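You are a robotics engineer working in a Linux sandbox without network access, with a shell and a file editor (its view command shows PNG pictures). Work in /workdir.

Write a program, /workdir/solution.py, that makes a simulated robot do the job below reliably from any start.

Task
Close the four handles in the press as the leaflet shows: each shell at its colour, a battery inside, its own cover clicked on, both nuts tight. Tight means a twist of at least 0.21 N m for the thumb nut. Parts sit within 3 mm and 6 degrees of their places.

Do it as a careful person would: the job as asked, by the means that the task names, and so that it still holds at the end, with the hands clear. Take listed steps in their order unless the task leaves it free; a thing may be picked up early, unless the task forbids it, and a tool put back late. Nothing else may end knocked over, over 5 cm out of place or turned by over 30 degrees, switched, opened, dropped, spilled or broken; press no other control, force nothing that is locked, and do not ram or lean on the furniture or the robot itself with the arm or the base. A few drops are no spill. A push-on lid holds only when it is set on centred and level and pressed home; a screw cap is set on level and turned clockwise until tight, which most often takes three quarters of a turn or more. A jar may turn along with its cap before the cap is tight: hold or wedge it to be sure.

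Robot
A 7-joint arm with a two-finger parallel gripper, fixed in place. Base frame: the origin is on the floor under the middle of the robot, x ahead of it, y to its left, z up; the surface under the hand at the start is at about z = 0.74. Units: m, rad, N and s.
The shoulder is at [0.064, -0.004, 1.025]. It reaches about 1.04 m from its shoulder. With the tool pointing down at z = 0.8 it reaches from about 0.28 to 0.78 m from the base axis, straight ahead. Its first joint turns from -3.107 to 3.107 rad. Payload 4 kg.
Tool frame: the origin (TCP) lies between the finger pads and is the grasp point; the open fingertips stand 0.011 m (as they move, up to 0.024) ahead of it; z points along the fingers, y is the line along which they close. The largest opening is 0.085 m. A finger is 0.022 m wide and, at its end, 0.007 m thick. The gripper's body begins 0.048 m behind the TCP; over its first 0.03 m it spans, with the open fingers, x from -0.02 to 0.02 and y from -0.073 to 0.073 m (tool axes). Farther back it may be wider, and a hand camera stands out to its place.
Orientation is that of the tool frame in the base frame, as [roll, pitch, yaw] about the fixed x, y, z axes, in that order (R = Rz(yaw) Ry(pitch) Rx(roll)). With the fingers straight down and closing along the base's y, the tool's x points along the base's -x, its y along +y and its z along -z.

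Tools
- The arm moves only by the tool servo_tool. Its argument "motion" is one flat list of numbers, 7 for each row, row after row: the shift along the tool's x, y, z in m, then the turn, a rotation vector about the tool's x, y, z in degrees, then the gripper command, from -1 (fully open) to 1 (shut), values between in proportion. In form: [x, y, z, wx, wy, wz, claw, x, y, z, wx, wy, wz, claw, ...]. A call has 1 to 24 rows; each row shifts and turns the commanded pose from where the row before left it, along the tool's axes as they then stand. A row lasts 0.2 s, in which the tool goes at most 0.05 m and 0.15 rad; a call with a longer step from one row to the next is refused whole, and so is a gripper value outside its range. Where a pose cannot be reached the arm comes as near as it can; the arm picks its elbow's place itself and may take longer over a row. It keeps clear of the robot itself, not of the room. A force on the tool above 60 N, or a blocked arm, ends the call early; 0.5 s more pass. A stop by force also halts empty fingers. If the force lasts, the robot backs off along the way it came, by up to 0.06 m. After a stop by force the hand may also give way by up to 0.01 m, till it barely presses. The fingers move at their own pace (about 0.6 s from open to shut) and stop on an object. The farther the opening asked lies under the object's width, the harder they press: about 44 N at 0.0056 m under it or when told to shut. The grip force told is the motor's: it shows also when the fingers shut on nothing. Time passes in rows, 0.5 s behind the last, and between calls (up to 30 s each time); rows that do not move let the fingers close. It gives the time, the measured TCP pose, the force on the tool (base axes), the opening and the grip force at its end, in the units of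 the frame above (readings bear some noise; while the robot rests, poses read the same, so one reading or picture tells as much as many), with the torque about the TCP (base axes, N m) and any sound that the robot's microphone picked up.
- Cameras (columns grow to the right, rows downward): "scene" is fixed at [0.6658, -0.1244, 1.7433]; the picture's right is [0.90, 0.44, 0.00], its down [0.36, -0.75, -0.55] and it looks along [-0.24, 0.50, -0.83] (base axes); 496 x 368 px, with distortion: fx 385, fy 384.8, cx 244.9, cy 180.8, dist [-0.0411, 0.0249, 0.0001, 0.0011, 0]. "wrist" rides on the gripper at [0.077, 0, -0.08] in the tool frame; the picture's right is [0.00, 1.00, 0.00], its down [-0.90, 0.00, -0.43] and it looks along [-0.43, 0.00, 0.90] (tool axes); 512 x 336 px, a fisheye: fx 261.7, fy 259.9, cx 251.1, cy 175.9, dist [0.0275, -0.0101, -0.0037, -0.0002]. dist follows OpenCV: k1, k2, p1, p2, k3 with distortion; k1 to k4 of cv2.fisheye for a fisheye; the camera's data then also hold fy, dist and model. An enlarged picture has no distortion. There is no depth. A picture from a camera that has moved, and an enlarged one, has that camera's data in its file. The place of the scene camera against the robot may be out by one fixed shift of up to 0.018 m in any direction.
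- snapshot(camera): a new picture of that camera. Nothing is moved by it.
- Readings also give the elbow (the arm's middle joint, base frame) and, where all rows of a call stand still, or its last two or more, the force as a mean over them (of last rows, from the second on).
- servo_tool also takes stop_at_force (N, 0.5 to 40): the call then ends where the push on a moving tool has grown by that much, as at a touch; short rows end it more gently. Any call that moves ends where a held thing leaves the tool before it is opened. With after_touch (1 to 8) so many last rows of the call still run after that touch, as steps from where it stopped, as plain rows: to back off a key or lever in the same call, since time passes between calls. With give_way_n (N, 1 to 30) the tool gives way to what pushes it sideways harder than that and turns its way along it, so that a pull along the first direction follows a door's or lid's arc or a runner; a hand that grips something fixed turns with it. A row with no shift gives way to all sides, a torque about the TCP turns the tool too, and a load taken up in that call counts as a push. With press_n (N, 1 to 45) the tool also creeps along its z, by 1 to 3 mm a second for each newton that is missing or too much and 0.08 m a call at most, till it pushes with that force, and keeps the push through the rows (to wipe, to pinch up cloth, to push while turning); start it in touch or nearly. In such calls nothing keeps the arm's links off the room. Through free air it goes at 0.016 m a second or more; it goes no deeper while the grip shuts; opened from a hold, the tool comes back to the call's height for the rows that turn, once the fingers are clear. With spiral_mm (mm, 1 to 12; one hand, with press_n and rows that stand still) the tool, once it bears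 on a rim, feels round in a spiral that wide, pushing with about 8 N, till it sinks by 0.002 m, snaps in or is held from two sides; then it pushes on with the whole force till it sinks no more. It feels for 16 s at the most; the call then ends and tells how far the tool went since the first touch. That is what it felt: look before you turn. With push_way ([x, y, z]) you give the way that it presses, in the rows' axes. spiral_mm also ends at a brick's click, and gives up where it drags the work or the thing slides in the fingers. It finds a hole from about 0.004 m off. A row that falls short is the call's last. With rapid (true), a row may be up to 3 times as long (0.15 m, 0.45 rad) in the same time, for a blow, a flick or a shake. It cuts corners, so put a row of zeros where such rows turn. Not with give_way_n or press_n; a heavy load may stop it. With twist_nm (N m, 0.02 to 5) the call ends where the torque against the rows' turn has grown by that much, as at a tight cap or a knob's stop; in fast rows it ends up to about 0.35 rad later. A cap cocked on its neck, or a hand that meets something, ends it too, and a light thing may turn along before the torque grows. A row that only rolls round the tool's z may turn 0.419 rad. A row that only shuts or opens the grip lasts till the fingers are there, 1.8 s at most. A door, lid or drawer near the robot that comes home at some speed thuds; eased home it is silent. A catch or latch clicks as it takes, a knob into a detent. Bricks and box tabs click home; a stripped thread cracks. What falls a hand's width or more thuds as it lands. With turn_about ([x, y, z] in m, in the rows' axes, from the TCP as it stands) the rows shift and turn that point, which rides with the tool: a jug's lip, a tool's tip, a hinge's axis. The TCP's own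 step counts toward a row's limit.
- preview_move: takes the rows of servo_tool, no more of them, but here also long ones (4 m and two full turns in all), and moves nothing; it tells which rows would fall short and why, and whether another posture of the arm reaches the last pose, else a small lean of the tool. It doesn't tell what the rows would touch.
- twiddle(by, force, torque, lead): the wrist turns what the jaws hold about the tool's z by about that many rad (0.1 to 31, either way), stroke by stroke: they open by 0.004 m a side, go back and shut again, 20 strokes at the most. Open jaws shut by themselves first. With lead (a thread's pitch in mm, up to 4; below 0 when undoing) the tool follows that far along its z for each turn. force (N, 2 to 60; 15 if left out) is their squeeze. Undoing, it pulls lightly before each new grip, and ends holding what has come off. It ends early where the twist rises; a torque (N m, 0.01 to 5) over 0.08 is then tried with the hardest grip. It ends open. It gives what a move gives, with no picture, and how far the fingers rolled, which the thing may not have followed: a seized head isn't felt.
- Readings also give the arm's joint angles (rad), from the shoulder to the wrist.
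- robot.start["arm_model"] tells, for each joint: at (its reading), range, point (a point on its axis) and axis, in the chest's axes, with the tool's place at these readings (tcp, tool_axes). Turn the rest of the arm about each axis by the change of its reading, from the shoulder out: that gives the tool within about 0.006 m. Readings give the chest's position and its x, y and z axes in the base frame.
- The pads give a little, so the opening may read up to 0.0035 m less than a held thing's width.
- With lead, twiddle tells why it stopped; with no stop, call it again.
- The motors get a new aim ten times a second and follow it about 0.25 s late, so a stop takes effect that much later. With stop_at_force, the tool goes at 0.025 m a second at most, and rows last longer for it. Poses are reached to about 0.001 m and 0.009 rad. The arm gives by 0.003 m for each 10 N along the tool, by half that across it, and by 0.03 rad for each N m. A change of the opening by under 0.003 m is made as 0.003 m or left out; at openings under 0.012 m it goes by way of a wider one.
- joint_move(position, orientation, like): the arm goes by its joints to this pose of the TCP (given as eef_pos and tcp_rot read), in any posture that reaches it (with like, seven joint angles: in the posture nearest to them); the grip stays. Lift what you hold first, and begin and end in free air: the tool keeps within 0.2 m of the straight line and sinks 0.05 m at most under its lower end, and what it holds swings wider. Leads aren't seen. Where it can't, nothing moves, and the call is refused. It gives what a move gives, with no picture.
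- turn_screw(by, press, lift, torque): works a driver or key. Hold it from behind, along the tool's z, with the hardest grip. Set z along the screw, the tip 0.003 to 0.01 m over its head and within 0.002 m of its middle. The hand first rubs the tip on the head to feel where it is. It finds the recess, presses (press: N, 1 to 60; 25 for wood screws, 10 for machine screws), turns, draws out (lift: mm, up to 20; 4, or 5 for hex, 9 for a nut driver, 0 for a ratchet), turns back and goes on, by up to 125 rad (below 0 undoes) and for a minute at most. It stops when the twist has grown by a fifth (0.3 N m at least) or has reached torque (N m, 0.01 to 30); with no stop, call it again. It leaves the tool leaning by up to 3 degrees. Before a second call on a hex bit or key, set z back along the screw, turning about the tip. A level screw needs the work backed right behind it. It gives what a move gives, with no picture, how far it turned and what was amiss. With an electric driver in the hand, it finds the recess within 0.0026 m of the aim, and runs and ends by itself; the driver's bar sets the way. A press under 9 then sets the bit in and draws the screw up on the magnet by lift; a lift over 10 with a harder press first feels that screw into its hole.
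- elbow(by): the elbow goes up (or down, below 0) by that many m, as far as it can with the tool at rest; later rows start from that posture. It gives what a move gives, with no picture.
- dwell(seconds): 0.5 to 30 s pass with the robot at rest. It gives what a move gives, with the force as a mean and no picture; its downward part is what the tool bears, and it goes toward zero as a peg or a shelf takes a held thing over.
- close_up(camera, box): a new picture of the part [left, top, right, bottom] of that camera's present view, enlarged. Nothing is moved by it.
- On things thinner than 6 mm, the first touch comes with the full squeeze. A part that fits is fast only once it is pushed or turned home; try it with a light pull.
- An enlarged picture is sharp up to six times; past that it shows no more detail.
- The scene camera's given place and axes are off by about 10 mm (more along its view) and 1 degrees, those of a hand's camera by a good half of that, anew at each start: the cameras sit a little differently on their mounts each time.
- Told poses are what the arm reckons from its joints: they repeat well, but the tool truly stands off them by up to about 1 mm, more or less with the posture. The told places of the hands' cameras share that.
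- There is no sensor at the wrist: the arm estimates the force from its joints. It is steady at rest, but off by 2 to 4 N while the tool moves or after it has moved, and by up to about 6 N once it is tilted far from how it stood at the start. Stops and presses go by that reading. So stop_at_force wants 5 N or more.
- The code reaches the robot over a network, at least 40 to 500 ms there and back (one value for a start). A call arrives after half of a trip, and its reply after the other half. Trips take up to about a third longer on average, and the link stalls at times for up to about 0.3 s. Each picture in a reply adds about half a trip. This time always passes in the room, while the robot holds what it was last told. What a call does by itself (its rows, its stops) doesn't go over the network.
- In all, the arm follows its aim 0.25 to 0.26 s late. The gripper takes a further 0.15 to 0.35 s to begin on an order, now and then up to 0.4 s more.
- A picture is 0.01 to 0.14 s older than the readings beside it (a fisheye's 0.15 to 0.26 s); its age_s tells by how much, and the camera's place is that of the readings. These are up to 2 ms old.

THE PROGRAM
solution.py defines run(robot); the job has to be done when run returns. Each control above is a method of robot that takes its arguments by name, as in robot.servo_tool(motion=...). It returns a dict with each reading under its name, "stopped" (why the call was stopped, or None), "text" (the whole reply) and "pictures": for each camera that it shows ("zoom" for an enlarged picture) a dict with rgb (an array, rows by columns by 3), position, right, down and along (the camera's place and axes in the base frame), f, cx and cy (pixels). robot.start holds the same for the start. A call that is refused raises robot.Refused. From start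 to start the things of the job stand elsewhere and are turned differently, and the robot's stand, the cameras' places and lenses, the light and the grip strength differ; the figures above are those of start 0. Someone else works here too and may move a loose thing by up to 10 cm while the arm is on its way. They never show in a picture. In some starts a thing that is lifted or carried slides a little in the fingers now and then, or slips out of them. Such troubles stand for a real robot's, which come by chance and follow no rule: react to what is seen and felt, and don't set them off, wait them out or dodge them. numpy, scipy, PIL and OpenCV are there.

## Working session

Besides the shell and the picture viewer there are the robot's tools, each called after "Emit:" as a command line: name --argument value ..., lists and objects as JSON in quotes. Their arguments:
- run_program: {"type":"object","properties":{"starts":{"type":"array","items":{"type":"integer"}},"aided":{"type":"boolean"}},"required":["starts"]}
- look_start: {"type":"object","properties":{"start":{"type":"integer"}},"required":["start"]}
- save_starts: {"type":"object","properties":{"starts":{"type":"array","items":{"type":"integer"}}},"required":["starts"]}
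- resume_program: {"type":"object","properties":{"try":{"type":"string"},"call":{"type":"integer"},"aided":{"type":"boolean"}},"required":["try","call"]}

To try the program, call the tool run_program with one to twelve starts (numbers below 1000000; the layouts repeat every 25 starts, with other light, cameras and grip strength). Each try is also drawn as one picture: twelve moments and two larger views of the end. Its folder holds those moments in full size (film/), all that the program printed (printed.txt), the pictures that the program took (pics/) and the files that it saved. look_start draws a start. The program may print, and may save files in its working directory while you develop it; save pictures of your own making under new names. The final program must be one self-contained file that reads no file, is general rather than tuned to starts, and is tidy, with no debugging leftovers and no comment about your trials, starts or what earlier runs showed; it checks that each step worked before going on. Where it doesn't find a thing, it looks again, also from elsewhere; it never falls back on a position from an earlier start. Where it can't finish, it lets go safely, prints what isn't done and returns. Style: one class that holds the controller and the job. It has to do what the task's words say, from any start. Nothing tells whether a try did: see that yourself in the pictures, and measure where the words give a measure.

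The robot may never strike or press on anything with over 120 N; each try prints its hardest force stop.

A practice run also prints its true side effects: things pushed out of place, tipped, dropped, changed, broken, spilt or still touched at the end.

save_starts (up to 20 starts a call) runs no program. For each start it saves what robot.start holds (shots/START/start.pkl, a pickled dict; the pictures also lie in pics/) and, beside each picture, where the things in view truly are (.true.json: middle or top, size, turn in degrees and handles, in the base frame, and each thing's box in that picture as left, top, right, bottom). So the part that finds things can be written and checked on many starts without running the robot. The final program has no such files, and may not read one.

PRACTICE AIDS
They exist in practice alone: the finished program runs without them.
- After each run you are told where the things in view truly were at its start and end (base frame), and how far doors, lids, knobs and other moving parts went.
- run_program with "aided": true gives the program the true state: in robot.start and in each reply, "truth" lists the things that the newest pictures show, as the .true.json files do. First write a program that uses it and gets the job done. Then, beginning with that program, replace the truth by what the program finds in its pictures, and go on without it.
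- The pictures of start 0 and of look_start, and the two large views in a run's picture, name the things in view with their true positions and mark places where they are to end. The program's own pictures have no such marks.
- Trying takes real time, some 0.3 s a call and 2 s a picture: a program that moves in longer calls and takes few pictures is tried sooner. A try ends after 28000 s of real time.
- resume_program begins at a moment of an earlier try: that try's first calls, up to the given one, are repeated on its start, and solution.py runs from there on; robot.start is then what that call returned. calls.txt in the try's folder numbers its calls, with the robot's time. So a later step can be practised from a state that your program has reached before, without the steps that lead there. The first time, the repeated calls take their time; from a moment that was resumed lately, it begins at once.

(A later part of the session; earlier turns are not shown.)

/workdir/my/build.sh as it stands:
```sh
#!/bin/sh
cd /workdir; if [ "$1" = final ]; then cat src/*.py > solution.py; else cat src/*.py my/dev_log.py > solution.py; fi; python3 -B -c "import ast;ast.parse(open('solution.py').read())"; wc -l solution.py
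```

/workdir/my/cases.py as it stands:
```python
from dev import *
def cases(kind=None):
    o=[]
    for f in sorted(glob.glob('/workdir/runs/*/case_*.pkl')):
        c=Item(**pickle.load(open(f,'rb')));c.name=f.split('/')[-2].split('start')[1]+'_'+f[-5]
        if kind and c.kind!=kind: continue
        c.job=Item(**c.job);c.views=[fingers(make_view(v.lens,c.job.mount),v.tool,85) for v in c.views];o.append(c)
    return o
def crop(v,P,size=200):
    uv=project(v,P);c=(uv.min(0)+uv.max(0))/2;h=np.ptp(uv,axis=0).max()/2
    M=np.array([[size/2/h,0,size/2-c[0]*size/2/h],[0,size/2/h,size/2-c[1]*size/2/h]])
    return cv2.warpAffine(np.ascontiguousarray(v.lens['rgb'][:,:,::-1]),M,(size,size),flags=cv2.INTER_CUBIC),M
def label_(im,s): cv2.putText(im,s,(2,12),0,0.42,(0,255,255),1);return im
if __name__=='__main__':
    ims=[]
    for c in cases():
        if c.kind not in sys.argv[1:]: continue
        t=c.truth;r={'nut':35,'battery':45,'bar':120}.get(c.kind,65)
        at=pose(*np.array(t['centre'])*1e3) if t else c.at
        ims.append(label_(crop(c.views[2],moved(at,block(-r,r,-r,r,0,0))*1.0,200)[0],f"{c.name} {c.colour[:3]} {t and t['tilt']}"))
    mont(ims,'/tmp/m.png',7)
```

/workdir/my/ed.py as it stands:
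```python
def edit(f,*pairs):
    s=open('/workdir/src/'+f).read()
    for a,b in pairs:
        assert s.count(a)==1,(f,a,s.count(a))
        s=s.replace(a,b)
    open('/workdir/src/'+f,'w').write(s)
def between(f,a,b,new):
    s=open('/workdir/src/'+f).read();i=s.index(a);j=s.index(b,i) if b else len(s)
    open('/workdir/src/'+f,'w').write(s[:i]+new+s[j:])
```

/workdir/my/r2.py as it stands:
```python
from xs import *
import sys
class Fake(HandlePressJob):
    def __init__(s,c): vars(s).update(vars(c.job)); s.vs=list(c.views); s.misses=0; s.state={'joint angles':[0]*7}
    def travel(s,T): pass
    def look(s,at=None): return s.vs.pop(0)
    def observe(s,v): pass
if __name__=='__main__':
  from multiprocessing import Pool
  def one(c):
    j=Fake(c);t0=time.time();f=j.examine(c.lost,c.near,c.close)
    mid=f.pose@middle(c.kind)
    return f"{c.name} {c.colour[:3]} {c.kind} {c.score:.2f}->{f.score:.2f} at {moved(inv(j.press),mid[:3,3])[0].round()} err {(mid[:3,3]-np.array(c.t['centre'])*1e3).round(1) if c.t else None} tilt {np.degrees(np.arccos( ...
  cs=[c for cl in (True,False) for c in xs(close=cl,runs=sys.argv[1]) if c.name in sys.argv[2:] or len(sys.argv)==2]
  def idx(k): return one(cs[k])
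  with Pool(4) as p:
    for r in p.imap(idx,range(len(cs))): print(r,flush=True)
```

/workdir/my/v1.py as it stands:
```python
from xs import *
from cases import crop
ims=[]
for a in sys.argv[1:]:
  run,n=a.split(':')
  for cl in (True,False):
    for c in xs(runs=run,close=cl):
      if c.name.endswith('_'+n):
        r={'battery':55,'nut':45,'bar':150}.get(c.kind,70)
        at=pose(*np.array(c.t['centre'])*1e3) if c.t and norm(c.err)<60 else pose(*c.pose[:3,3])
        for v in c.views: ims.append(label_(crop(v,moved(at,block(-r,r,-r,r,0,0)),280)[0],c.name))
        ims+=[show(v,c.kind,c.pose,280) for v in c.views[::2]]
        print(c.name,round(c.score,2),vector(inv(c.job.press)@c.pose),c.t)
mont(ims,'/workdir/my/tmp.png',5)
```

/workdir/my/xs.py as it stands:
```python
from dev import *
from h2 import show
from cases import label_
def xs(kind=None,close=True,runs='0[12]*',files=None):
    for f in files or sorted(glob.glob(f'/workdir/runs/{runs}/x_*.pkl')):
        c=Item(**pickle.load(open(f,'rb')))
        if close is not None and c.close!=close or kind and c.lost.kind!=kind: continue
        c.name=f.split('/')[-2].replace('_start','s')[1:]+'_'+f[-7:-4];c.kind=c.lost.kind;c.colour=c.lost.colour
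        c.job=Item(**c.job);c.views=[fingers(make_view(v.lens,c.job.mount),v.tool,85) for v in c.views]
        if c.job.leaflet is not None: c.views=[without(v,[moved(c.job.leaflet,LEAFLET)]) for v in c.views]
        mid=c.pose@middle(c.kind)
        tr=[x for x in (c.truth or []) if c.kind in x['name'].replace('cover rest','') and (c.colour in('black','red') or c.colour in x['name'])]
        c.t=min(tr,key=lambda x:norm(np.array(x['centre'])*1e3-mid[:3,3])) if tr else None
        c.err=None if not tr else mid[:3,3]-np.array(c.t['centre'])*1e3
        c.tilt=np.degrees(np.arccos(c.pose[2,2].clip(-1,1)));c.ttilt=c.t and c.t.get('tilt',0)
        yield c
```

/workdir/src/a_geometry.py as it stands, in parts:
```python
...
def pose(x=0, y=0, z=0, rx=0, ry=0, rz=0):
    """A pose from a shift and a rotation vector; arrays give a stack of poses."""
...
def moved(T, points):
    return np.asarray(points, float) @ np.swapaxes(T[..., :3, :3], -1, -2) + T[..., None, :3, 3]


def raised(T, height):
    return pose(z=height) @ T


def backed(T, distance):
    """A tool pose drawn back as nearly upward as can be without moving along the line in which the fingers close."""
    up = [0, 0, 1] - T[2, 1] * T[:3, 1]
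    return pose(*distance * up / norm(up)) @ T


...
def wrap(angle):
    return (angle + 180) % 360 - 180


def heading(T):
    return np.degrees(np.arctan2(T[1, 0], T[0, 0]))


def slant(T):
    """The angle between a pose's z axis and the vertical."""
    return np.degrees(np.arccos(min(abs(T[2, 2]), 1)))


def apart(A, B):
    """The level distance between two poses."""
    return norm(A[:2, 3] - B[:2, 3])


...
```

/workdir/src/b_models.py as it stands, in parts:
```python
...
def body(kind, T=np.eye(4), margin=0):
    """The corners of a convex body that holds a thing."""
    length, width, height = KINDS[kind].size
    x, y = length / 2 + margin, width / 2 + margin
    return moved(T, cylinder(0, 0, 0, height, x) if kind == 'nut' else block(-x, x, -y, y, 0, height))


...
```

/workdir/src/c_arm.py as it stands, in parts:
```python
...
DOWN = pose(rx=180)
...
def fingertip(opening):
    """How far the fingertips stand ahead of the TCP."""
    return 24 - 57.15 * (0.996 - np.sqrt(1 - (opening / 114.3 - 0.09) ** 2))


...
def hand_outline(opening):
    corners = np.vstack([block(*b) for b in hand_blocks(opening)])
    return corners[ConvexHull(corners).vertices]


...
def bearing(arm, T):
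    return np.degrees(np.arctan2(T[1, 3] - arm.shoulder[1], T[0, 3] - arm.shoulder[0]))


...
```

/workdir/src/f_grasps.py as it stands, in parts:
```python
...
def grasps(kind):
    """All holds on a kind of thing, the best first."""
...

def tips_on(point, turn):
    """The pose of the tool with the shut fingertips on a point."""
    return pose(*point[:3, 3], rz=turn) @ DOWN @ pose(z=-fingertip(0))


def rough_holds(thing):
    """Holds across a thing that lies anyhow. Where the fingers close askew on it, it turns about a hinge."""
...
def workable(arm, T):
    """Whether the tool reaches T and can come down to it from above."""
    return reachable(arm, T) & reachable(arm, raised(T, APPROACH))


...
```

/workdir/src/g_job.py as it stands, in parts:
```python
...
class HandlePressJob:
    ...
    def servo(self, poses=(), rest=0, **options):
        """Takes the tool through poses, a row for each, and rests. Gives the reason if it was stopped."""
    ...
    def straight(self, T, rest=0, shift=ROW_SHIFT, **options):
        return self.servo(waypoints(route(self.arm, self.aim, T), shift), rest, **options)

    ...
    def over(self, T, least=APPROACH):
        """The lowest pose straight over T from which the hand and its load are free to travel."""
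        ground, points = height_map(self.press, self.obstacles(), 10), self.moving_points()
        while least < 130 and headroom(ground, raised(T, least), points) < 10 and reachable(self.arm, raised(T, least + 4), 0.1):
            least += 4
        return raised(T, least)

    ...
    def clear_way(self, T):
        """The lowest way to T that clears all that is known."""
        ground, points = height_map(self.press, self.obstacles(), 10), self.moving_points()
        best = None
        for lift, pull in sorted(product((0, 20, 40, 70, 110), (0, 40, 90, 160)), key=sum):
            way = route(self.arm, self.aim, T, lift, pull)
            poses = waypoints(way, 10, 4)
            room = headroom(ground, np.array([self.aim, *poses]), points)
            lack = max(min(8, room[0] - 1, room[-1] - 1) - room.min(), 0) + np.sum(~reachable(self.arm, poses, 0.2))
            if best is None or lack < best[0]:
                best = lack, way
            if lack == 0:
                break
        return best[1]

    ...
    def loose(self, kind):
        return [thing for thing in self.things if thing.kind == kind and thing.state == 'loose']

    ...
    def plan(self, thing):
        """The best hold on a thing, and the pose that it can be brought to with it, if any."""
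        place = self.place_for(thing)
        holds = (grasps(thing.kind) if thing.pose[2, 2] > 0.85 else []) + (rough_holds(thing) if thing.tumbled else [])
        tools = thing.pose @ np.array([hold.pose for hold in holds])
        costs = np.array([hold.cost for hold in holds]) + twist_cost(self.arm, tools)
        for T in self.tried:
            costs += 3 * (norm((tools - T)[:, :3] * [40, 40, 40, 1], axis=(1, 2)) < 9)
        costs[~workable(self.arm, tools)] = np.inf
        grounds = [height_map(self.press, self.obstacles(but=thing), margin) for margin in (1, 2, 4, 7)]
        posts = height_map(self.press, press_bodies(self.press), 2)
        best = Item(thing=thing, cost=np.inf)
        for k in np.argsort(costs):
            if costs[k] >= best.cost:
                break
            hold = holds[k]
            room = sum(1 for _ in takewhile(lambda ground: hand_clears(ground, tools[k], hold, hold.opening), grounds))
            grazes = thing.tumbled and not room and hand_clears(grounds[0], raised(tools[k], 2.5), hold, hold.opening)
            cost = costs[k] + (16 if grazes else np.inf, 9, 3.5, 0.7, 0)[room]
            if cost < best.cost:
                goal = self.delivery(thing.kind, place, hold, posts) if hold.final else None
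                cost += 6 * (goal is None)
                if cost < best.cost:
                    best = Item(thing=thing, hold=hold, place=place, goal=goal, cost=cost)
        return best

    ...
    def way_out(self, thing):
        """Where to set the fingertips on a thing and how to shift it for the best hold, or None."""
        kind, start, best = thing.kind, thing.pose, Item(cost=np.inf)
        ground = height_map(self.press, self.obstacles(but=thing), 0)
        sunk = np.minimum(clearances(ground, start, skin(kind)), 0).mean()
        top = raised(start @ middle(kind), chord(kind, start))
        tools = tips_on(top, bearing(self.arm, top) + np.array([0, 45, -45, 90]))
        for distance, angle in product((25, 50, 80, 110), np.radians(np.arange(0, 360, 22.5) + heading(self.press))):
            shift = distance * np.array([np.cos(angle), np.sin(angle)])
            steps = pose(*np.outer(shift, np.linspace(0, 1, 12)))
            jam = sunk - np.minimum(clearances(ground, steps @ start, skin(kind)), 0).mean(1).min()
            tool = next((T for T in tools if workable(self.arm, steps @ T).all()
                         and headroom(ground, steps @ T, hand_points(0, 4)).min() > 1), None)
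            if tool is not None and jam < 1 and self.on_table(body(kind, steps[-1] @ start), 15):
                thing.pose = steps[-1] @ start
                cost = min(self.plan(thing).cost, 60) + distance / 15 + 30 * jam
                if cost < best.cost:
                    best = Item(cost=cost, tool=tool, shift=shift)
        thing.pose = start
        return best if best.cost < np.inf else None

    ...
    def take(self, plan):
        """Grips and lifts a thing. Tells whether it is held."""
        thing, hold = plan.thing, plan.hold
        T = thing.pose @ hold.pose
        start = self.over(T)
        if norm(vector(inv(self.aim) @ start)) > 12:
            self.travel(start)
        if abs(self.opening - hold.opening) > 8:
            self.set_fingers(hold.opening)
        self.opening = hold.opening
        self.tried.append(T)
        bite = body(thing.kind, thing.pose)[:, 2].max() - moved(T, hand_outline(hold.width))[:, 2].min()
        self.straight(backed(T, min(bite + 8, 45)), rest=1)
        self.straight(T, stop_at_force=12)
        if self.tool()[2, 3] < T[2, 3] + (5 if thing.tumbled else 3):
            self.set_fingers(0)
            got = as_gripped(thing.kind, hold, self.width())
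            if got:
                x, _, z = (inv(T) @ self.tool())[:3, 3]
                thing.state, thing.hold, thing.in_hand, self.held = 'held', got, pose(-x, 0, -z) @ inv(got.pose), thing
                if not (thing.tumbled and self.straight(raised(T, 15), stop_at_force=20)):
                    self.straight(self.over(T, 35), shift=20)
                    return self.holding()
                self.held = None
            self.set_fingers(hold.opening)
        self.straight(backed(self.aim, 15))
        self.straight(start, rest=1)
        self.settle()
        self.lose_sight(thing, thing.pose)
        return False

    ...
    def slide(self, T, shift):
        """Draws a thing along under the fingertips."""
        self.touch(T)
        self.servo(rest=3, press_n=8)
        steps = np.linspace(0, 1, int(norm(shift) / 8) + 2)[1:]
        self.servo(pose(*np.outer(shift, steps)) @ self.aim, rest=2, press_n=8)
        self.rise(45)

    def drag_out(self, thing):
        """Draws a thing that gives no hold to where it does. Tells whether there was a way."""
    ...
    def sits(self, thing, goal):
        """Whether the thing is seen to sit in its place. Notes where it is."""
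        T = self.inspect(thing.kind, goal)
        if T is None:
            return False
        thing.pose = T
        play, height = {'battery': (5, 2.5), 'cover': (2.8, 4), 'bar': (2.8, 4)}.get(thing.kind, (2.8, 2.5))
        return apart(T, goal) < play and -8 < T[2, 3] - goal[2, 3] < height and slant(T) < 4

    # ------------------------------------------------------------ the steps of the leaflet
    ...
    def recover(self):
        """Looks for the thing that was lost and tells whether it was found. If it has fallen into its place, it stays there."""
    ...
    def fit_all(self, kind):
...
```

View /workdir/runs/021_start102/film.png

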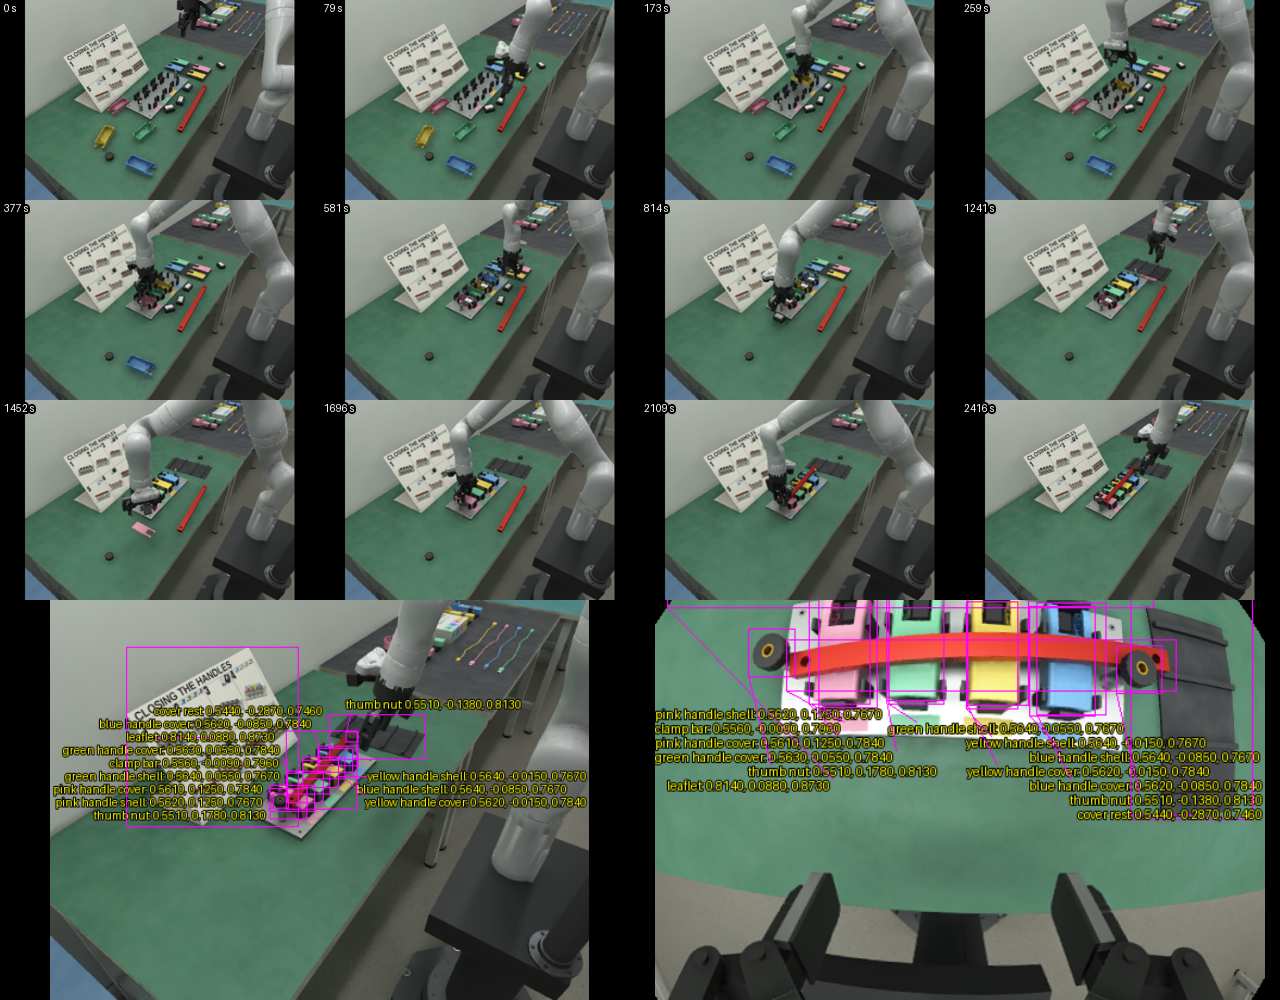

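```bash
cd /workdir/my; ./ev 021_start102; echo; ./ev 021_start103
```

```text
31 <yellow shell [22.4 372.1 -13.1 0. 0. 109.3]> hold=[-10. 0. 30.7 -0. 0. 0. ] 9 w=44 open=64 goal=True cost=0.4)
38 FORCED DROP: it left the tool
40 < insert False (1.0s)
52 EXAMINE close yellow shell score=1.51 [8.2 -33. 39.7] tilt=21 TRUE err [-0.4 -0.9 1.9] tilt 17
52 <yellow shell tumbled [8.5 -37.8 27. -20.7 -0.9 0.4]> hold=[-10. 0. 30.7 -0. 0. 0. ] 9 w=44 open=64 goal=True cost=0.1)
63 stopped in row 2: the held thing left the tool; the commanded pose is now the measured one stopped in row 2=the held thing left the tool; the commanded pose is now the
65 < insert False (0.9s)
77 EXAMINE close yellow shell score=1.17 [8.2 -34.8 13.5] tilt=6 TRUE err [-0.4 -1.6 -1.3] tilt 0
83 <green shell [-97.4 249.5 -13.2 0. 0. -95.9]> hold=[-10. 0. 30.7 -0. 0. 0. ] 9 w=44 open=64 goal=True cost=1.3)
98 <pink shell [103.6 199.5 -13.4 0. 0. 84.1]> hold=[-10. 0. 40.7 -0. 0. 0. ] 19 w=44 open=64 goal=True cost=4.3)
114 <blue shell [-185.2 389.2 -13.3 0. 0. -170.8]> hold=[-10. 0. 40.7 -0. 0. 0. ] 19 w=44 open=64 goal=True cost=5.4)
130 <black battery [-172.2 -420.3 -13.6 0. 0. 146.6]> hold=[-0. -0. 37.5 -0. -0. 180. ] 15 w=38 open=58 goal=True cost=0.0)
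135 stopped in row 15: the held thing left the tool; the commanded pose is now the measured one stopped in row 15=the held thing left the tool; the commanded pose is now 
137 < insert False (0.2s)
149 EXAMINE close black battery score=1.52 [-77.3 -194.8 5.2] tilt=31 TRUE err [-1. -1.6 -0.6] tilt 33
149 <black battery tumbled [-76. -188.8 -5.1 31.1 0.4 -12.4]> hold=[0. 0. 32.1 -0. 0. -90. ] 12 w=53 open=73 goal=False cost=7.8)
158 free_spot (array([118.9, -58.5, 18.8, -0.4, -2.3, -45.2]), 'lying', array([120. , -60. , -13.6, 0. , -0. , 45. ]), 'up', np.float64(1.0), 'drop', 0, np.True_) (0.4s)
165 <black battery [-108. 74.7 -13.5 0. 0. 54.6]> hold=[0. 0. 37.5 -0. 0. 0. ] 15 w=38 open=58 goal=True cost=0.1)
178 <black battery [120.2 -58.6 -13.6 0. -0. 44.8]> hold=[0. 0. 37.5 -0. 0. 0. ] 15 w=38 open=58 goal=True cost=0.2)
193 <black battery [-105.9 -117. -13.5 0. 0. 89.9]> hold=[-0. -0. 37.5 -0. -0. 180. ] 15 w=38 open=58 goal=True cost=0.4)
206 <black battery [-125.3 -3.9 -13.4 0. 0. 105.4]> hold=[-0. -0. 37.5 -0. -0. 180. ] 15 w=38 open=58 goal=True cost=0.5)
211 FORCED DROP: it left the tool
213 < insert False (0.1s)
225 EXAMINE close black battery score=0.96 [-8.8 34. 21.3] tilt=91 TRUE err [-2.3 -1.8 -0.5] tilt 90
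225 <black battery tumbled [-9.4 22. 21.5 89.2 1.4 -2.9]> hold=[-0. -31. 21.6 47.3 -47.3 80.7] rough w=53 open=79 goal=False cost=21.7)
232 free_spot (array([-97.2, 230.2, 7.6, -0. , -60.8, 60. ]), 'lying', array([-80. , 260. , -13.6, 0. , -0. , -30. ]), 'up', np.float64(1.0), 'drop', 0, np.True_) (0.3s)
249 EXAMINE close black battery score=1.57 [-79.1 260.5 -1.8] tilt=4 TRUE err [0.5 -2.2 -0.6] tilt 0
252 <black battery [-79.6 261.3 -13.6 -0. 0. 150. ]> hold=[-0. -0. 37.5 -0. -0. 180. ] 15 w=38 open=58 goal=True cost=0.3)
257 FORCED DROP: it left the tool
259 < insert False (0.2s)
271 EXAMINE close black battery score=1.55 [-26.7 200.1 -2.7] tilt=4 TRUE err [-0.1 -2.7 -1.5] tilt 0
273 <black battery [-26.6 201.2 -13.6 -0. 0. -0.5]> hold=[-3.1 0. 38.8 -0. -8. -0. ] 15 w=38 open=58 goal=True cost=1.8)
286 <blue cover [53. -246.3 -1.9 0. 0. 1.5]> hold=[-5. 0. 19.7 -0. 0. 0. ] -2 w=44 open=62 goal=True cost=0.3)
291 FORCED DROP: it left the tool
293 < insert False (0.2s)
305 EXAMINE close blue cover score=0.90 [-26.2 -172.6 16.2] tilt=29 TRUE err [-0.9 -1.4 -0.6] tilt 29
305 <blue cover tumbled [-25.8 -171.3 13.6 14.5 -25. 39.3]> hold=[-5. 0. 19.7 -0. 0. 0. ] -2 w=44 open=62 goal=True cost=1.1)
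326 <green cover [55. -322.1 -2.1 0. 0. 1.5]> hold=[-5. 0. 19.7 -0. 0. 0. ] -2 w=44 open=62 goal=True cost=0.3)
331 FORCED DROP: it left the tool
333 < insert False (0.2s)
345 EXAMINE close green cover score=1.44 [53.8 -312.4 2.3] tilt=1 TRUE err [-1.1 -1.3 -0.5] tilt 0
345 <green cover tumbled [53.7 -312.4 -0.7 1.1 0.2 -0.8]> hold=[-5. 0. 19.7 -0. 0. 0. ] -2 w=44 open=62 goal=True cost=1.0)
366 <yellow cover [-91.1 -250.4 -2. 0. 0. 1.6]> hold=[-5. 0. 19.7 -0. 0. 0. ] -2 w=44 open=62 goal=True cost=0.3)
371 FORCED DROP: it left the tool
373 < insert False (0.2s)
385 EXAMINE close yellow cover score=1.53 [-120.7 -137. 4.8] tilt=2 TRUE err [-1.4 -1.7 -1. ] tilt 2
385 <yellow cover tumbled [-120.8 -136.9 1.8 1.9 1.5 16.4]> hold=[-5. 0. 19.7 -0. 0. 0. ] -2 w=44 open=62 goal=True cost=0.3)
406 <pink cover [-89.2 -325.8 -2.1 0. 0. 1.5]> hold=[-5. 0. 19.7 -0. 0. 0. ] -2 w=44 open=62 goal=True cost=0.4)
411 stopped in row 7: the held thing left the tool; the commanded pose is now the measured one stopped in row 7=the held thing left the tool; the commanded pose is now th
413 < insert False (0.2s)
425 EXAMINE close pink cover score=1.45 [-71.3 -217. -2.4] tilt=18 TRUE err [-1. -1.7 -0.2] tilt 18
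425 <pink cover tumbled [-71.3 -217.9 -5.3 -17.7 -1.2 -1.6]> hold=[-25.6 -2.9 20.1 9.7 1.2 -0.1] rough w=44 open=71 goal=False cost=13.0)
433 < take False (0.1s)
445 EXAMINE close pink cover score=1.34 [-63.3 -198.7 -2.9] tilt=158 TRUE err [-1. -2.5 0.3] tilt 158
445 <pink cover tumbled [-63.2 -199.8 -0.1 22.2 0.5 1.7]> hold=[-24.9 -5.5 -18.6 160.8 5.5 42.2] rough w=44 open=70 goal=False cost=32.5)
452 free_spot (array([-165.2, 213.4, 18.2, 51.5, 18.2, 83.2]), 'lying', array([-160. , 240. , -13.2, -0. , -0. , 60.2]), 'up', np.float64(1.0), 'drop', 0, np.False_) (0.7
471 EXAMINE close pink cover score=1.48 [-166.1 241.3 -8.5] tilt=179 TRUE err [-0.5 -2.4 1.7] tilt 180
471 <pink cover tumbled [-166.1 241.3 -7.6 -0. -0. 60. ]> hold=[-6.7 -0. -19. 173.9 0. 46.6] rough w=44 open=70 goal=False cost=29.1)
478 free_spot (array([-142.5, 240. , 31.1, -0. , -60. , 0. ]), 'lying', array([-123. , 240. , 37.9, -43.4, -82.2, 55.6]), 'up', np.float64(-0.0), 'drop', 0, np.False_) (0
495 EXAMINE close pink cover score=0.63 [-120.7 239.6 37.5] tilt=90 TRUE err [-0.1 -1.1 -0.2] tilt 90
495 <pink cover tumbled [-123.7 239.6 37.9 -25.2 -87.4 -147.8]> hold=[45.8 0. 13.8 90. -0. 155.9] rough w=44 open=70 goal=False cost=27.0)
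502 free_spot (array([-122.2, 240. , 16.6, -0. , -50. , 0. ]), 'lying', array([-80. , 240. , -13.6, -0. , -0. , -180. ]), 'up', np.float64(1.0), 'drop', 0, np.False_) (3.
519 EXAMINE close pink cover score=1.45 [-79.6 240. -10. ] tilt=4 TRUE err [-0. -1.7 0.2] tilt 0
522 <pink cover [-79.5 239.6 -13.6 -0. 0. -179.9]> hold=[-5. 0. 22.3 -0. 0. 0. ] 0.6 w=44 open=62 goal=True cost=3.9)
527 FORCED DROP: it left the tool
529 < insert False (0.2s)
541 EXAMINE close pink cover score=1.20 [-68.4 150.9 3.6] tilt=1 TRUE err [-0.9 -1.9 -0.2] tilt 0
541 <pink cover tumbled [-68.4 150.9 0.6 -0.5 -0.3 37.1]> hold=[-20. 0. 22.3 -0. 0. 0. ] 0.6 w=44 open=51 goal=True cost=8.6)
549 < take False (0.1s)
561 EXAMINE close pink cover score=1.08 [-63.3 148.3 3.3] tilt=1 TRUE err [-0.7 -1.4 -0.4] tilt 0
561 <pink cover tumbled [-63.2 148.3 0.4 -0.8 -0.1 40.4]> hold=[-15.4 0. 16.1 -0. 0. -90. ] 0.6 w=71 open=85 goal=False cost=15.1)
569 free_spot (array([-145. , 105.4, 3.8, 0.1, -1.4, -14.8]), 'lying', array([-140. , 120. , -13.6, -0. , -0. , 75. ]), 'up', np.float64(1.0), 'drop', 0, np.True_) (0.5s)
570 FORCED DROP: it left the tool
577 < untwist True (0.3s)
589 EXAMINE close pink cover score=1.31 [-112.7 141.6 -2.5] tilt=9 TRUE err [-0.2 -2.1 -0.3] tilt 9
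589 <pink cover tumbled [-112.2 141.5 -5.5 -2. -8.7 6.7]> hold=[-5. 0. 19.7 -0. 0. 0. ] -2 w=44 open=62 goal=True cost=0.4)
611 <red bar [-198.4 -7.4 -13.6 0. 0. 96.5]> hold=[-0. -0. 28.9 -0. -0. 180. ] 5 w=22 open=42 goal=True cost=0.6)
618 FORCED DROP: it left the tool
620 < insert False (0.2s)
632 EXAMINE close red bar score=1.33 [-76.8 -0.4 37.4] tilt=74 TRUE err [23.6 1.9 8.6] tilt 12
632 <red bar tumbled [-77.2 7.8 35. 73.4 -10.6 5.8]> hold=[4.4 19.4 8.5 -89.6 10.1 -10.1] rough w=17 open=43 goal=False cost=21.0)
640 < take False (0.1s)
652 EXAMINE close red bar score=1.35 [-85.4 -0.9 31.7] tilt=14 TRUE err [16. 0.4 2.9] tilt 12
652 <red bar tumbled [-83.7 0.2 23.5 -6. 12.4 -174.6]> hold=[-0. -0. 28.9 -0. -0. 180. ] 5 w=22 open=42 goal=True cost=0.1)
671 <black nut [-55.8 425.1 -13.2 0. 0. 0. ]> hold=[-0. 0. 26.2 -0. -0. 45. ] 3 w=32 open=52 goal=True cost=0.0)
703 <black nut [-22.9 -444.8 -13.1 0. 0. 0. ]> hold=[0. 0. 26.2 -0. 0. -45. ] 3 w=32 open=52 goal=True cost=0.0)

19 <green shell [-113.2 222.8 -13.3 0. 0. -32.6]> hold=[-10. 0. 30.7 -0. 0. 0. ] 9 w=44 open=64 goal=True cost=0.2)
32 <yellow shell [-8.3 362.7 -13.5 0. 0. -37.1]> hold=[-10. 0. 30.7 -0. 0. 0. ] 9 w=44 open=64 goal=True cost=0.3)
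48 <blue shell [-174.1 383.8 -13.4 0. 0. 177.9]> hold=[-10. 0. 40.7 -0. 0. 0. ] 19 w=44 open=64 goal=True cost=5.5)
64 <pink shell [25.1 230.1 -13.5 0. 0. -140.7]> hold=[-7. 0. 42. -0. 8. 0.] 19 w=44 open=64 goal=True cost=6.8)
69 FORCED DROP: it left the tool
71 < insert False (0.3s)
83 EXAMINE close pink shell score=0.88 [140.8 100.3 10.3] tilt=58 TRUE err [-1.4 0.2 -0.9] tilt 60
83 < plan noplan (0.2s)
83 < way_out None (0.1s)
```

```bash
cd /workdir/my; ./lg 021_start102 652 671; python3 v1.py 021_start102:652 021_start103:083
```

```text
 652 1828.7 EXAMINE close red bar score=1.35 [-85.4 -0.9 31.7] tilt=14 TRUE err [16. 0.4 2.9] tilt 12
 652 1828.7 take_note <red bar loose tumbled [ -83.7 0.2 23.5 -6. 12.4 -174.6]>
 652 1828.7 observe (1.8s) {'shell': 0, 'battery': 0, 'cover': 0, 'bar': 1, 'nut': 2}
 652 1828.7 < hunt <red bar loose tumbled [ -83.7 0.2 23.5 -6. 12.4 -174.6]> (8.7s)
 652 1828.7 < recover True (8.7s)
 652 1828.7 > fit_one plan(<red bar loose tumbled [ -83.7 0.2 23.5 -6. 12.4 -174.6]> hold=[ -0. -0. 28.9 -0. -0. 180. ] 5 w=22 open=42 goal=True cost=0.1)
 653 1837.5 . servo 18 [-90.1 -2.8 111.9 5.9 -12.4 5.4] w=84.8 F=[-1.1 -1.3 -2.5] q3=-0.34 q56=0.0,0.4 q7=0.13
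 654 1839.4 . servo 3 [-90.1 -2.8 111.9 5.9 -12.4 5.4] w=41.9 F=[-1. -1.3 -2.8] q3=-0.34 q56=0.0,0.4 q7=0.13
 655 1840.9 . servo 3 [-89.9 -7.8 96.5 5.9 -12.4 5.4] w=41.9 F=[ 0.4 -0.1 -2.1] q3=-0.33 q56=0.0,0.4 q7=0.14
 656 1843.6 . servo 3 {'stop_at_force': 12} [-89.3 -3.3 51.4 5.9 -12.4 5.4] w=41.9 F=[-0.5 -0.4 -2.2] q3=-0.28 q56=0.0,0.2 q7=0.12
 657 1845.6 . servo 3 [-90.7 -3.4 52.1 5.7 -12.6 5.4] w=22.1 F=[-0.9 -0.9 0. ] q3=-0.27 q56=0.0,0.2 q7=0.12
 658 1847.2 . servo 2 {'stop_at_force': 20} [-90.1 -3.4 66. 5.9 -12.4 5.4] w=22.1 F=[-1.5 0.6 -5.8] q3=-0.29 q56=0.0,0.3 q7=0.12
 659 1848.8 . servo 3 [-90.3 -3.3 87. 5.9 -12.5 5.4] w=22.1 F=[ 0.8 -1. -5.1] q3=-0.31 q56=0.0,0.4 q7=0.13
 659 1848.8 < take True (0.2s)
 659 1848.8 > insert [ -4. 0. 34. 0. 0. -90.]
 660 1852.9 . servo 15 [ -4.6 -1. 100.8 -0.2 0.2 89.8] w=22.1 F=[-1.4 0.7 -5.1] q3=-0.58 q56=0.5,0.9 q7=1.15
 661 1852.9 in_hand True change [ 0. 0.4 0. -0.2 -0. 0.4] vs plan [-1. 0.4 -0.8 -0.2 -0. 0.4] share=1.00 shown=0.28 (0.0s)
 661 1852.9 press_shift [ 0.2 0. -0.1 0. 0. 0. ]
 662 1855.5 . servo 5 [-5.3 -0.4 88.8 -0.2 0. 89.7] w=22.1 F=[-0.2 -1.6 -4. ] q3=-0.57 q56=0.5,0.9 q7=1.14
 663 1857.2 . servo 3 {'stop_at_force': 11} [-4.4 -0.2 84.9 -0.2 -0.1 89.8] w=22.1 F=[-0.5 -0.3 -5.9] q3=-0.56 q56=0.5,0.9 q7=1.13 TOUCH
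 664 1863.0 . servo 3 {'press_n': 10, 'spiral_mm': 4} [-5.9 -2.8 73.6 -0.2 3.6 89.8] w=22.1 F=[-1.2 -1.6 -5. ] q3=-0.51 q56=0.5,0.9 q7=1.07 stopped=stopped in row 3: it sank and bears again,
 665 1880.5 . servo 3 {'press_n': 10, 'spiral_mm': 4} [-0.8 -9.8 70.8 -0.3 3.3 91. ] w=22.1 F=[ 4.3 10.5 0.4] q3=-0.51 q56=0.5,0.9 q7=1.11 the tool went since the first touch=[0.0044, -0.006
 666 1887.2 . servo 3 {'press_n': 10, 'spiral_mm': 4} [ 0. -12.3 60.3 1.4 -1.7 95.3] w=22.1 F=[-1.1 -1.1 -3. ] q3=-0.58 q56=0.5,0.9 q7=1.27 stopped=stopped in row 3: it sank and bears again,
 666 1887.2 < insert True (0.3s)
 667 1888.9 . servo 3 [ 0.3 -12.3 60.4 1.4 -1.8 95.3] w=30.4 F=[-0.6 -1.3 -1.7] q3=-0.58 q56=0.5,0.9 q7=1.27
 668 1891.1 . servo 6 [ -0.1 -12.1 106. 1.4 -1.8 95.3] w=30.4 F=[-1.2 0.5 -3.5] q3=-0.61 q56=0.4,1.0 q7=1.30
 668 1891.1 > finish <red bar loose [ -4. 0. 34. 0. 0. -90.]> namespace(nest=None, pose=array([[ 0. , -1. , 0. , 550.4],
 669 1891.1 press_shift [0.1 0.2 0.2 0. 0. 0. ]
 669 1891.1 inspect bar [ 0. 2.7 -4. -0. 0.1 5.1] share=0.84 shown=0.63 (0.3s)
 669 1891.1 < sits True (0.3s)
 669 1891.1 < finish None (0.3s)
 669 1891.1 > fit_one plan(<black nut loose [-55.8 425. -13.4 0. 0. 0. ]> hold=[-0. 0. 26.2 -0. -0. 45. ] 3 w=32 open=52 goal=True cost=0.0)
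 670 1896.1 . servo 14 [-56. 425.1 73.1 0. 0. 45. ] w=56.3 F=[-0.1 -1.8 -0.7] q3=-0.28 q56=0.2,1.1 q7=-0.15
 671 1896.1 observe (0.1s) {'shell': 0, 'battery': 0, 'cover': 0, 'bar': 0, 'nut': 2}
21s102_652 1.35 [ -83.65    0.2    23.47   18.42   10.04 -172.75] {'name': 'clamp bar', 'centre': [0.453, 0.017, 0.782], 'size': [0.348, 0.022, 0.017], 'yaw': -175.0, 'tilt': 12, 'foot_top_z': [0.736, 0.828]}
21s103_083 0.88 [152.1  101.68   3.08 -42.42 -48.64  86.82] {'name': 'pink handle shell', 'centre': [0.549, 0.576, 0.765], 'size': [0.105, 0.044, 0.027], 'yaw': 142.0, 'tilt': 60, 'foot_top_z': [0.739, 0.791]}
```

View /workdir/my/tmp.png

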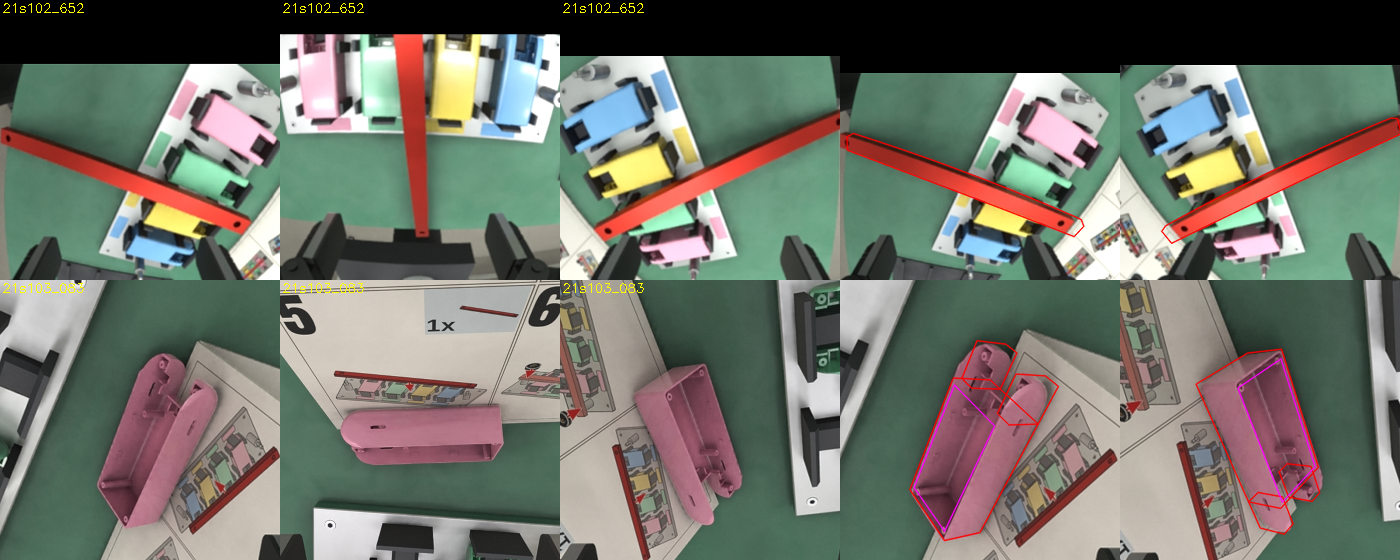

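```bash
cd /workdir/my; python3 - <<'E'
from ed import *
edit('f_grasps.py',
('''def tips_on(point, turn):
    """The pose of the tool with the shut fingertips on a point."""
    return pose(*point[:3, 3], rz=turn) @ DOWN @ pose(z=-fingertip(0))
''','''def tips_on(point, turn, pitch=0):
    """The pose of the tool with the lower edge of the shut fingertips on a point."""
    return pose(*point[:3, 3], rz=turn) @ pose(ry=-pitch) @ DOWN @ pose(11 * np.sign(pitch), 0, -fingertip(0))
'''))
edit('g_job.py',
("""        holds = (grasps(thing.kind) if thing.pose[2, 2] > 0.85 else []) + (rough_holds(thing) if thing.tumbled else [])
""","""        holds = [hold for hold in grasps(thing.kind) if thing.pose[2, 2] > (0.3 if hold.width < 5 else 0.85)]
        holds += rough_holds(thing) if thing.tumbled else []
"""),
("""        costs[~workable(self.arm, tools)] = np.inf
""","""        costs[~workable(self.arm, tools) | (tools[:, 2, 2] > -0.55) | (abs(tools[:, 2, 1]) > 0.55)] = np.inf
        direct = not (thing.kind == 'bar' and thing.tumbled)
"""),
("if hold.final else None","if hold.final and direct else None"),
("""        tools = tips_on(top, bearing(self.arm, top) + np.array([0, 45, -45, 90]))
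""","""        tools = [tips_on(top, bearing(self.arm, top) + turn, pitch) for pitch, turn in product((0, 20, 35), (0, 45, -45, 90))]
"""),
("""        T = thing.pose @ hold.pose
        start = self.over(T)
""","""        T = thing.pose @ hold.pose
        bite = body(thing.kind, thing.pose)[:, 2].max() - moved(T, hand_outline(hold.width))[:, 2].min()
        ready = thing.pose @ raised(hold.pose, 20) if hold.width < 5 else backed(T, min(bite + 8, 45))
        start = self.over(pose(*(ready - T)[:2, 3]) @ T)
"""),
("""        bite = body(thing.kind, thing.pose)[:, 2].max() - moved(T, hand_outline(hold.width))[:, 2].min()
        self.straight(backed(T, min(bite + 8, 45)), rest=1)
""","""        self.straight(ready, rest=1)
"""),
("""        self.straight(backed(self.aim, 15))
        self.straight(start, rest=1)
""","""        self.straight(ready)
        self.straight(start, rest=1)
"""),
("""        self.servo(rest=3, press_n=8)
        steps = np.linspace(0, 1, int(norm(shift) / 8) + 2)[1:]
        self.servo(pose(*np.outer(shift, steps)) @ self.aim, rest=2, press_n=8)
""","""        push = dict(press_n=8, push_way=(-T[2, :3]).tolist())
        self.servo(rest=3, **push)
        steps = np.linspace(0, 1, int(norm(shift) / 8) + 2)[1:]
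        self.servo(pose(*np.outer(shift, steps)) @ self.aim, rest=2, **push)
"""),
("""        play, height = {'battery': (5, 2.5), 'cover': (2.8, 4), 'bar': (2.8, 4)}.get(thing.kind, (2.8, 2.5))
        return apart(T, goal) < play and -8 < T[2, 3] - goal[2, 3] < height and slant(T) < 4
""","""        play, height, turn = {'battery': (5, 2.5, 6), 'cover': (2.8, 4, 6), 'bar': (2.8, 4, 1.3)}.get(thing.kind, (2.8, 2.5, 6))
        return (apart(T, goal) < play and -8 < T[2, 3] - goal[2, 3] < height and slant(T) < 4
                and abs(wrap(heading(T) - heading(goal))) < turn)
"""))
E
grep -h "inspect bar" /workdir/runs/01[5-9]*/log.txt | awk '{$1="";$2="";print}' | head -30; cat r4.py | head -30; cat rs.py
```

```text
  inspect bar [ 0. -0.6 -3.8 0. -0.5 0.2] share=1.00 shown=0.62 (0.1s)
  inspect bar [ 0. 0.3 -4.5 0. -0.7 -0.2] share=1.00 shown=0.59 (0.1s)
  inspect bar [-0. -0.8 -0.9 0. 0.1 -0. ] share=1.00 shown=0.63 (0.1s)
  inspect bar [ 0. 0.4 -3.5 -0. -0.3 -0.2] share=1.00 shown=0.55 (0.1s)
  inspect bar [ 0. -0.7 -1.2 -0. -0.3 0.1] share=1.00 shown=0.58 (0.1s)
  inspect bar [ 0. 0.2 -2.2 -0. 0.4 -0.1] share=1.00 shown=0.65 (0.1s)
  inspect bar [ 0. -0.1 -1.4 -0. -0.6 0.1] share=1.00 shown=0.58 (0.1s)
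  inspect bar [-0. -0.8 -3.3 -0. -0.2 0.1] share=0.99 shown=0.65 (0.1s)
  inspect bar [-0. 0.1 -0.9 0. -0.2 0.1] share=1.00 shown=0.58 (0.1s)
  inspect bar [ 0. -0. -1.6 0. 0.5 -0.2] share=1.00 shown=0.60 (0.1s)
  inspect bar [-0. 0.2 -4.1 -0. -0.2 0.2] share=1.00 shown=0.63 (0.1s)
  inspect bar [ 0. 0.7 -3.5 0. 0. 0.1] share=1.00 shown=0.61 (0.1s)
  inspect bar [-0. -0. -2. 0. -0.6 0.1] share=1.00 shown=0.59 (0.1s)
  inspect bar [ 0. -0.4 -0.9 -0. -0.1 0.1] share=1.00 shown=0.59 (0.1s)
  inspect bar [-0. 0.2 -3.3 0. 0.1 -0. ] share=1.00 shown=0.63 (0.1s)
from r2 import *
for c in xs(runs='018*'):
    if c.name in sys.argv[1:]:
        j=Fake(c);th=loose_thing(c.kind,c.colour,c.pose,0,True);j.things.append(th)
        t0=time.time();p=j.plan(th);print(c.name,p.cost,p.cost<1e9 and (vector(p.hold.pose@DOWN),p.hold.width),time.time()-t0)
        w=j.way_out(th);print('way',w and (w.cost,j.press[:2,:2].T@w.shift,vector(inv(j.press)@w.tool@DOWN)),time.time()-t0)
# rs.py RUN N [test.py] : build a solution that goes on from call N of RUN (state s_N.pkl, else the end state)
import sys,os,pickle,zlib,base64,glob,json,cv2,numpy as np
run,n=sys.argv[1],int(sys.argv[2]);d=f'/workdir/runs/{run}'
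f=f'{d}/s_{n:03d}.pkl';end=not os.path.exists(f)
st=pickle.load(open(f'{d}/job.pkl' if end else f,'rb'))
if '_lens' not in st:
    r=d
    p=sorted(glob.glob(f'{d}/pics/*wrist.json'))[0];lens=json.load(open(p));lens['rgb']=np.zeros_like(cv2.imread(p[:-5]+'.png'));st['_lens']=lens
os.system('/workdir/my/build.sh')
with open('/workdir/solution.py','a') as o:
    o.write(f'\nRESUME={base64.b64encode(zlib.compress(pickle.dumps(st)))!r}\nRESUME_N={n}\nRESUME_END={end}\n')
    if len(sys.argv)>3: o.write(open(sys.argv[3]).read())
print('end state' if end else 'saved state')
```

```bash
cd /workdir/my; sed -i "s/runs='018\*'/runs=sys.argv[1]/" r4.py; python3 r4.py 021_start103 21s103_083; ls ../runs/021_start103/s_*; grep -n "" ../runs/021_start103/calls.txt | sed -n 70,75p | cut -c1-120; ./lg 021_start103 68 72
```

```text
21s103_083 29.950584153809142 (array([-51.8 ,  -2.51,  40.36,   6.28,   6.28, -89.84]), 1.5) 0.31403541564941406
way (np.float64(23.767369485341757), array([ -0., -80.]), array([142.88, 100.5 ,  61.91,   0.83, -19.99,   4.73])) 4.841213226318359
../runs/021_start103/s_017.pkl
../runs/021_start103/s_030.pkl
../runs/021_start103/s_043.pkl
../runs/021_start103/s_060.pkl
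../runs/021_start103/s_071.pkl
70:70 211.5 s servo_tool
71:71 213.1 s servo_tool
72:72 214.5 s servo_tool
73:73 217.8 s servo_tool
74:74 218.1 s snapshot
75:75 222.8 s servo_tool
 68 205.9 . servo 4 [ 30.2 234.6 64.2 0.1 7.9 -140.3] w=43.5 F=[-0.8 -1.6 -1.5] q3=0.39 q56=-0.4,1.0 q7=-2.48
 68 205.9 < take True (0.1s)
 68 205.9 > insert [ 8.7 105. 0. 0. 0. 0. ]
 69 211.5 . servo 24 [ 10.6 142.4 191.2 -1.7 3.7 -40.4] w=58.5 F=[ 1.2 -0.8 -1.7] q3=0.08 q56=-0.1,1.6 q7=-0.83 stopped=FORCED DROP: it left the tool
 69 211.5 forget <pink shell gone [ 25.1 230.1 -13.5 0. 0. -140.7]>
 70 213.1 . servo 3 [ 10.6 142.6 191.2 -1.7 3.7 -40.4] w=68.3 F=[ 1.3 -0.8 -1.5] q3=0.08 q56=-0.1,1.6 q7=-0.83
 71 214.5 . servo 3 [ 10.6 141.8 210.8 -1.7 3.7 -40.4] w=68.3 F=[ 0.8 -1.3 -0.6] q3=0.08 q56=-0.1,1.6 q7=-0.83
 71 214.5 ! NOT HOLDING
 71 214.5 < insert False (0.3s)
 71 214.5 > recover
 71 214.5 > hunt <pink shell lost [ 10.6 142.4 191.2 -1.7 3.7 -40.4]>
 72 217.8 . servo 12 [ 3.4 103.3 168.9 -0.2 8. -100.4] w=85.2 F=[ 1.1 0.2 -1.3] q3=0.23 q56=-0.3,1.3 q7=-1.65
```

```bash
cd /workdir/my; python3 - <<'E'
from ed import *
edit('g_job.py',("(0, 40, 90, 160)), key=sum):","(0, 40, 90, 160)), key=lambda bow: 2 * bow[0] + bow[1]):"))
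E
cat > t_sh.py <<'E'
def TEST(job):
    job.fit_all('shell')
E
python3 rs.py 021_start103 71 t_sh.py
```

```text
1980 solution.py
saved state
```

Emit:
resume_program --try "021_start103" --call 72 --aided true

```text
start 103: the program ran to its end; ended at 314 s after 38 calls; force stops 0; side effects: none; picture: runs/022_start103/film.png
truly, at the start (base frame, m): pink handle shell middle [0.375, 0.588, 0.754], turned -96.0 degrees; battery pack middle [0.184, 0.43, 0.752], turned -134.0 degrees; green handle shell middle [0.281, 0.484, 0.754], turned 12.0 degrees; battery pack middle [0.504, 0.286, 0.752], turned -41.0 degrees; yellow handle shell middle [0.257, 0.657, 0.754], turned 8.0 degrees; battery pack middle [0.377, 0.321, 0.752], turned -60.0 degrees; blue handle shell middle [0.126, 0.555, 0.754], turned -137.0 degrees; battery pack middle [0.545, 0.082, 0.752], turned 145.0 degrees; clamp bar middle [0.371, 0.241, 0.748], turned -42.0 degrees; pink handle cover middle [0.674, 0.12, 0.756], turned 41.0 degrees; green handle cover middle [0.782, 0.216, 0.756], turned 41.0 degrees; yellow handle cover middle [0.623, 0.178, 0.756], turned 41.0 degrees; blue handle cover middle [0.732, 0.273, 0.756], turned 41.0 degrees; thumb nut middle [0.195, 0.79, 0.748], turned 48.0 degrees; thumb nut middle [0.863, 0.131, 0.748], turned 16.0 degrees
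truly, at the end (base frame, m): pink handle shell middle [0.451, 0.487, 0.768], turned 45.0 degrees; battery pack middle [0.184, 0.43, 0.752], turned -134.0 degrees; green handle shell middle [0.501, 0.437, 0.768], turned 45.0 degrees; battery pack middle [0.504, 0.286, 0.752], turned -41.0 degrees; yellow handle shell middle [0.551, 0.388, 0.768], turned 45.0 degrees; battery pack middle [0.377, 0.321, 0.752], turned -60.0 degrees; blue handle shell middle [0.6, 0.339, 0.768], turned 45.0 degrees; battery pack middle [0.545, 0.082, 0.752], turned 145.0 degrees; clamp bar middle [0.371, 0.241, 0.748], turned -42.0 degrees; pink handle cover middle [0.674, 0.12, 0.756], turned 41.0 degrees; green handle cover middle [0.782, 0.216, 0.756], turned 41.0 degrees; yellow handle cover middle [0.623, 0.178, 0.756], turned 41.0 degrees; blue handle cover middle [0.732, 0.273, 0.756], turned 41.0 degrees; thumb nut middle [0.195, 0.79, 0.748], turned 48.0 degrees; thumb nut middle [0.863, 0.131, 0.748], turned 16.0 degrees; leaflet middle [0.726, 0.565, 0.873], turned -38.0 degrees
```

```bash
cd /workdir/my; cat > t_dr.py <<'E'
def TEST(job):
    job.recover()
    job.drag_out(job.loose('shell')[0])
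    job.fit_all('shell')
E
python3 rs.py 021_start103 71 t_dr.py
```

```text
1980 solution.py
saved state
```

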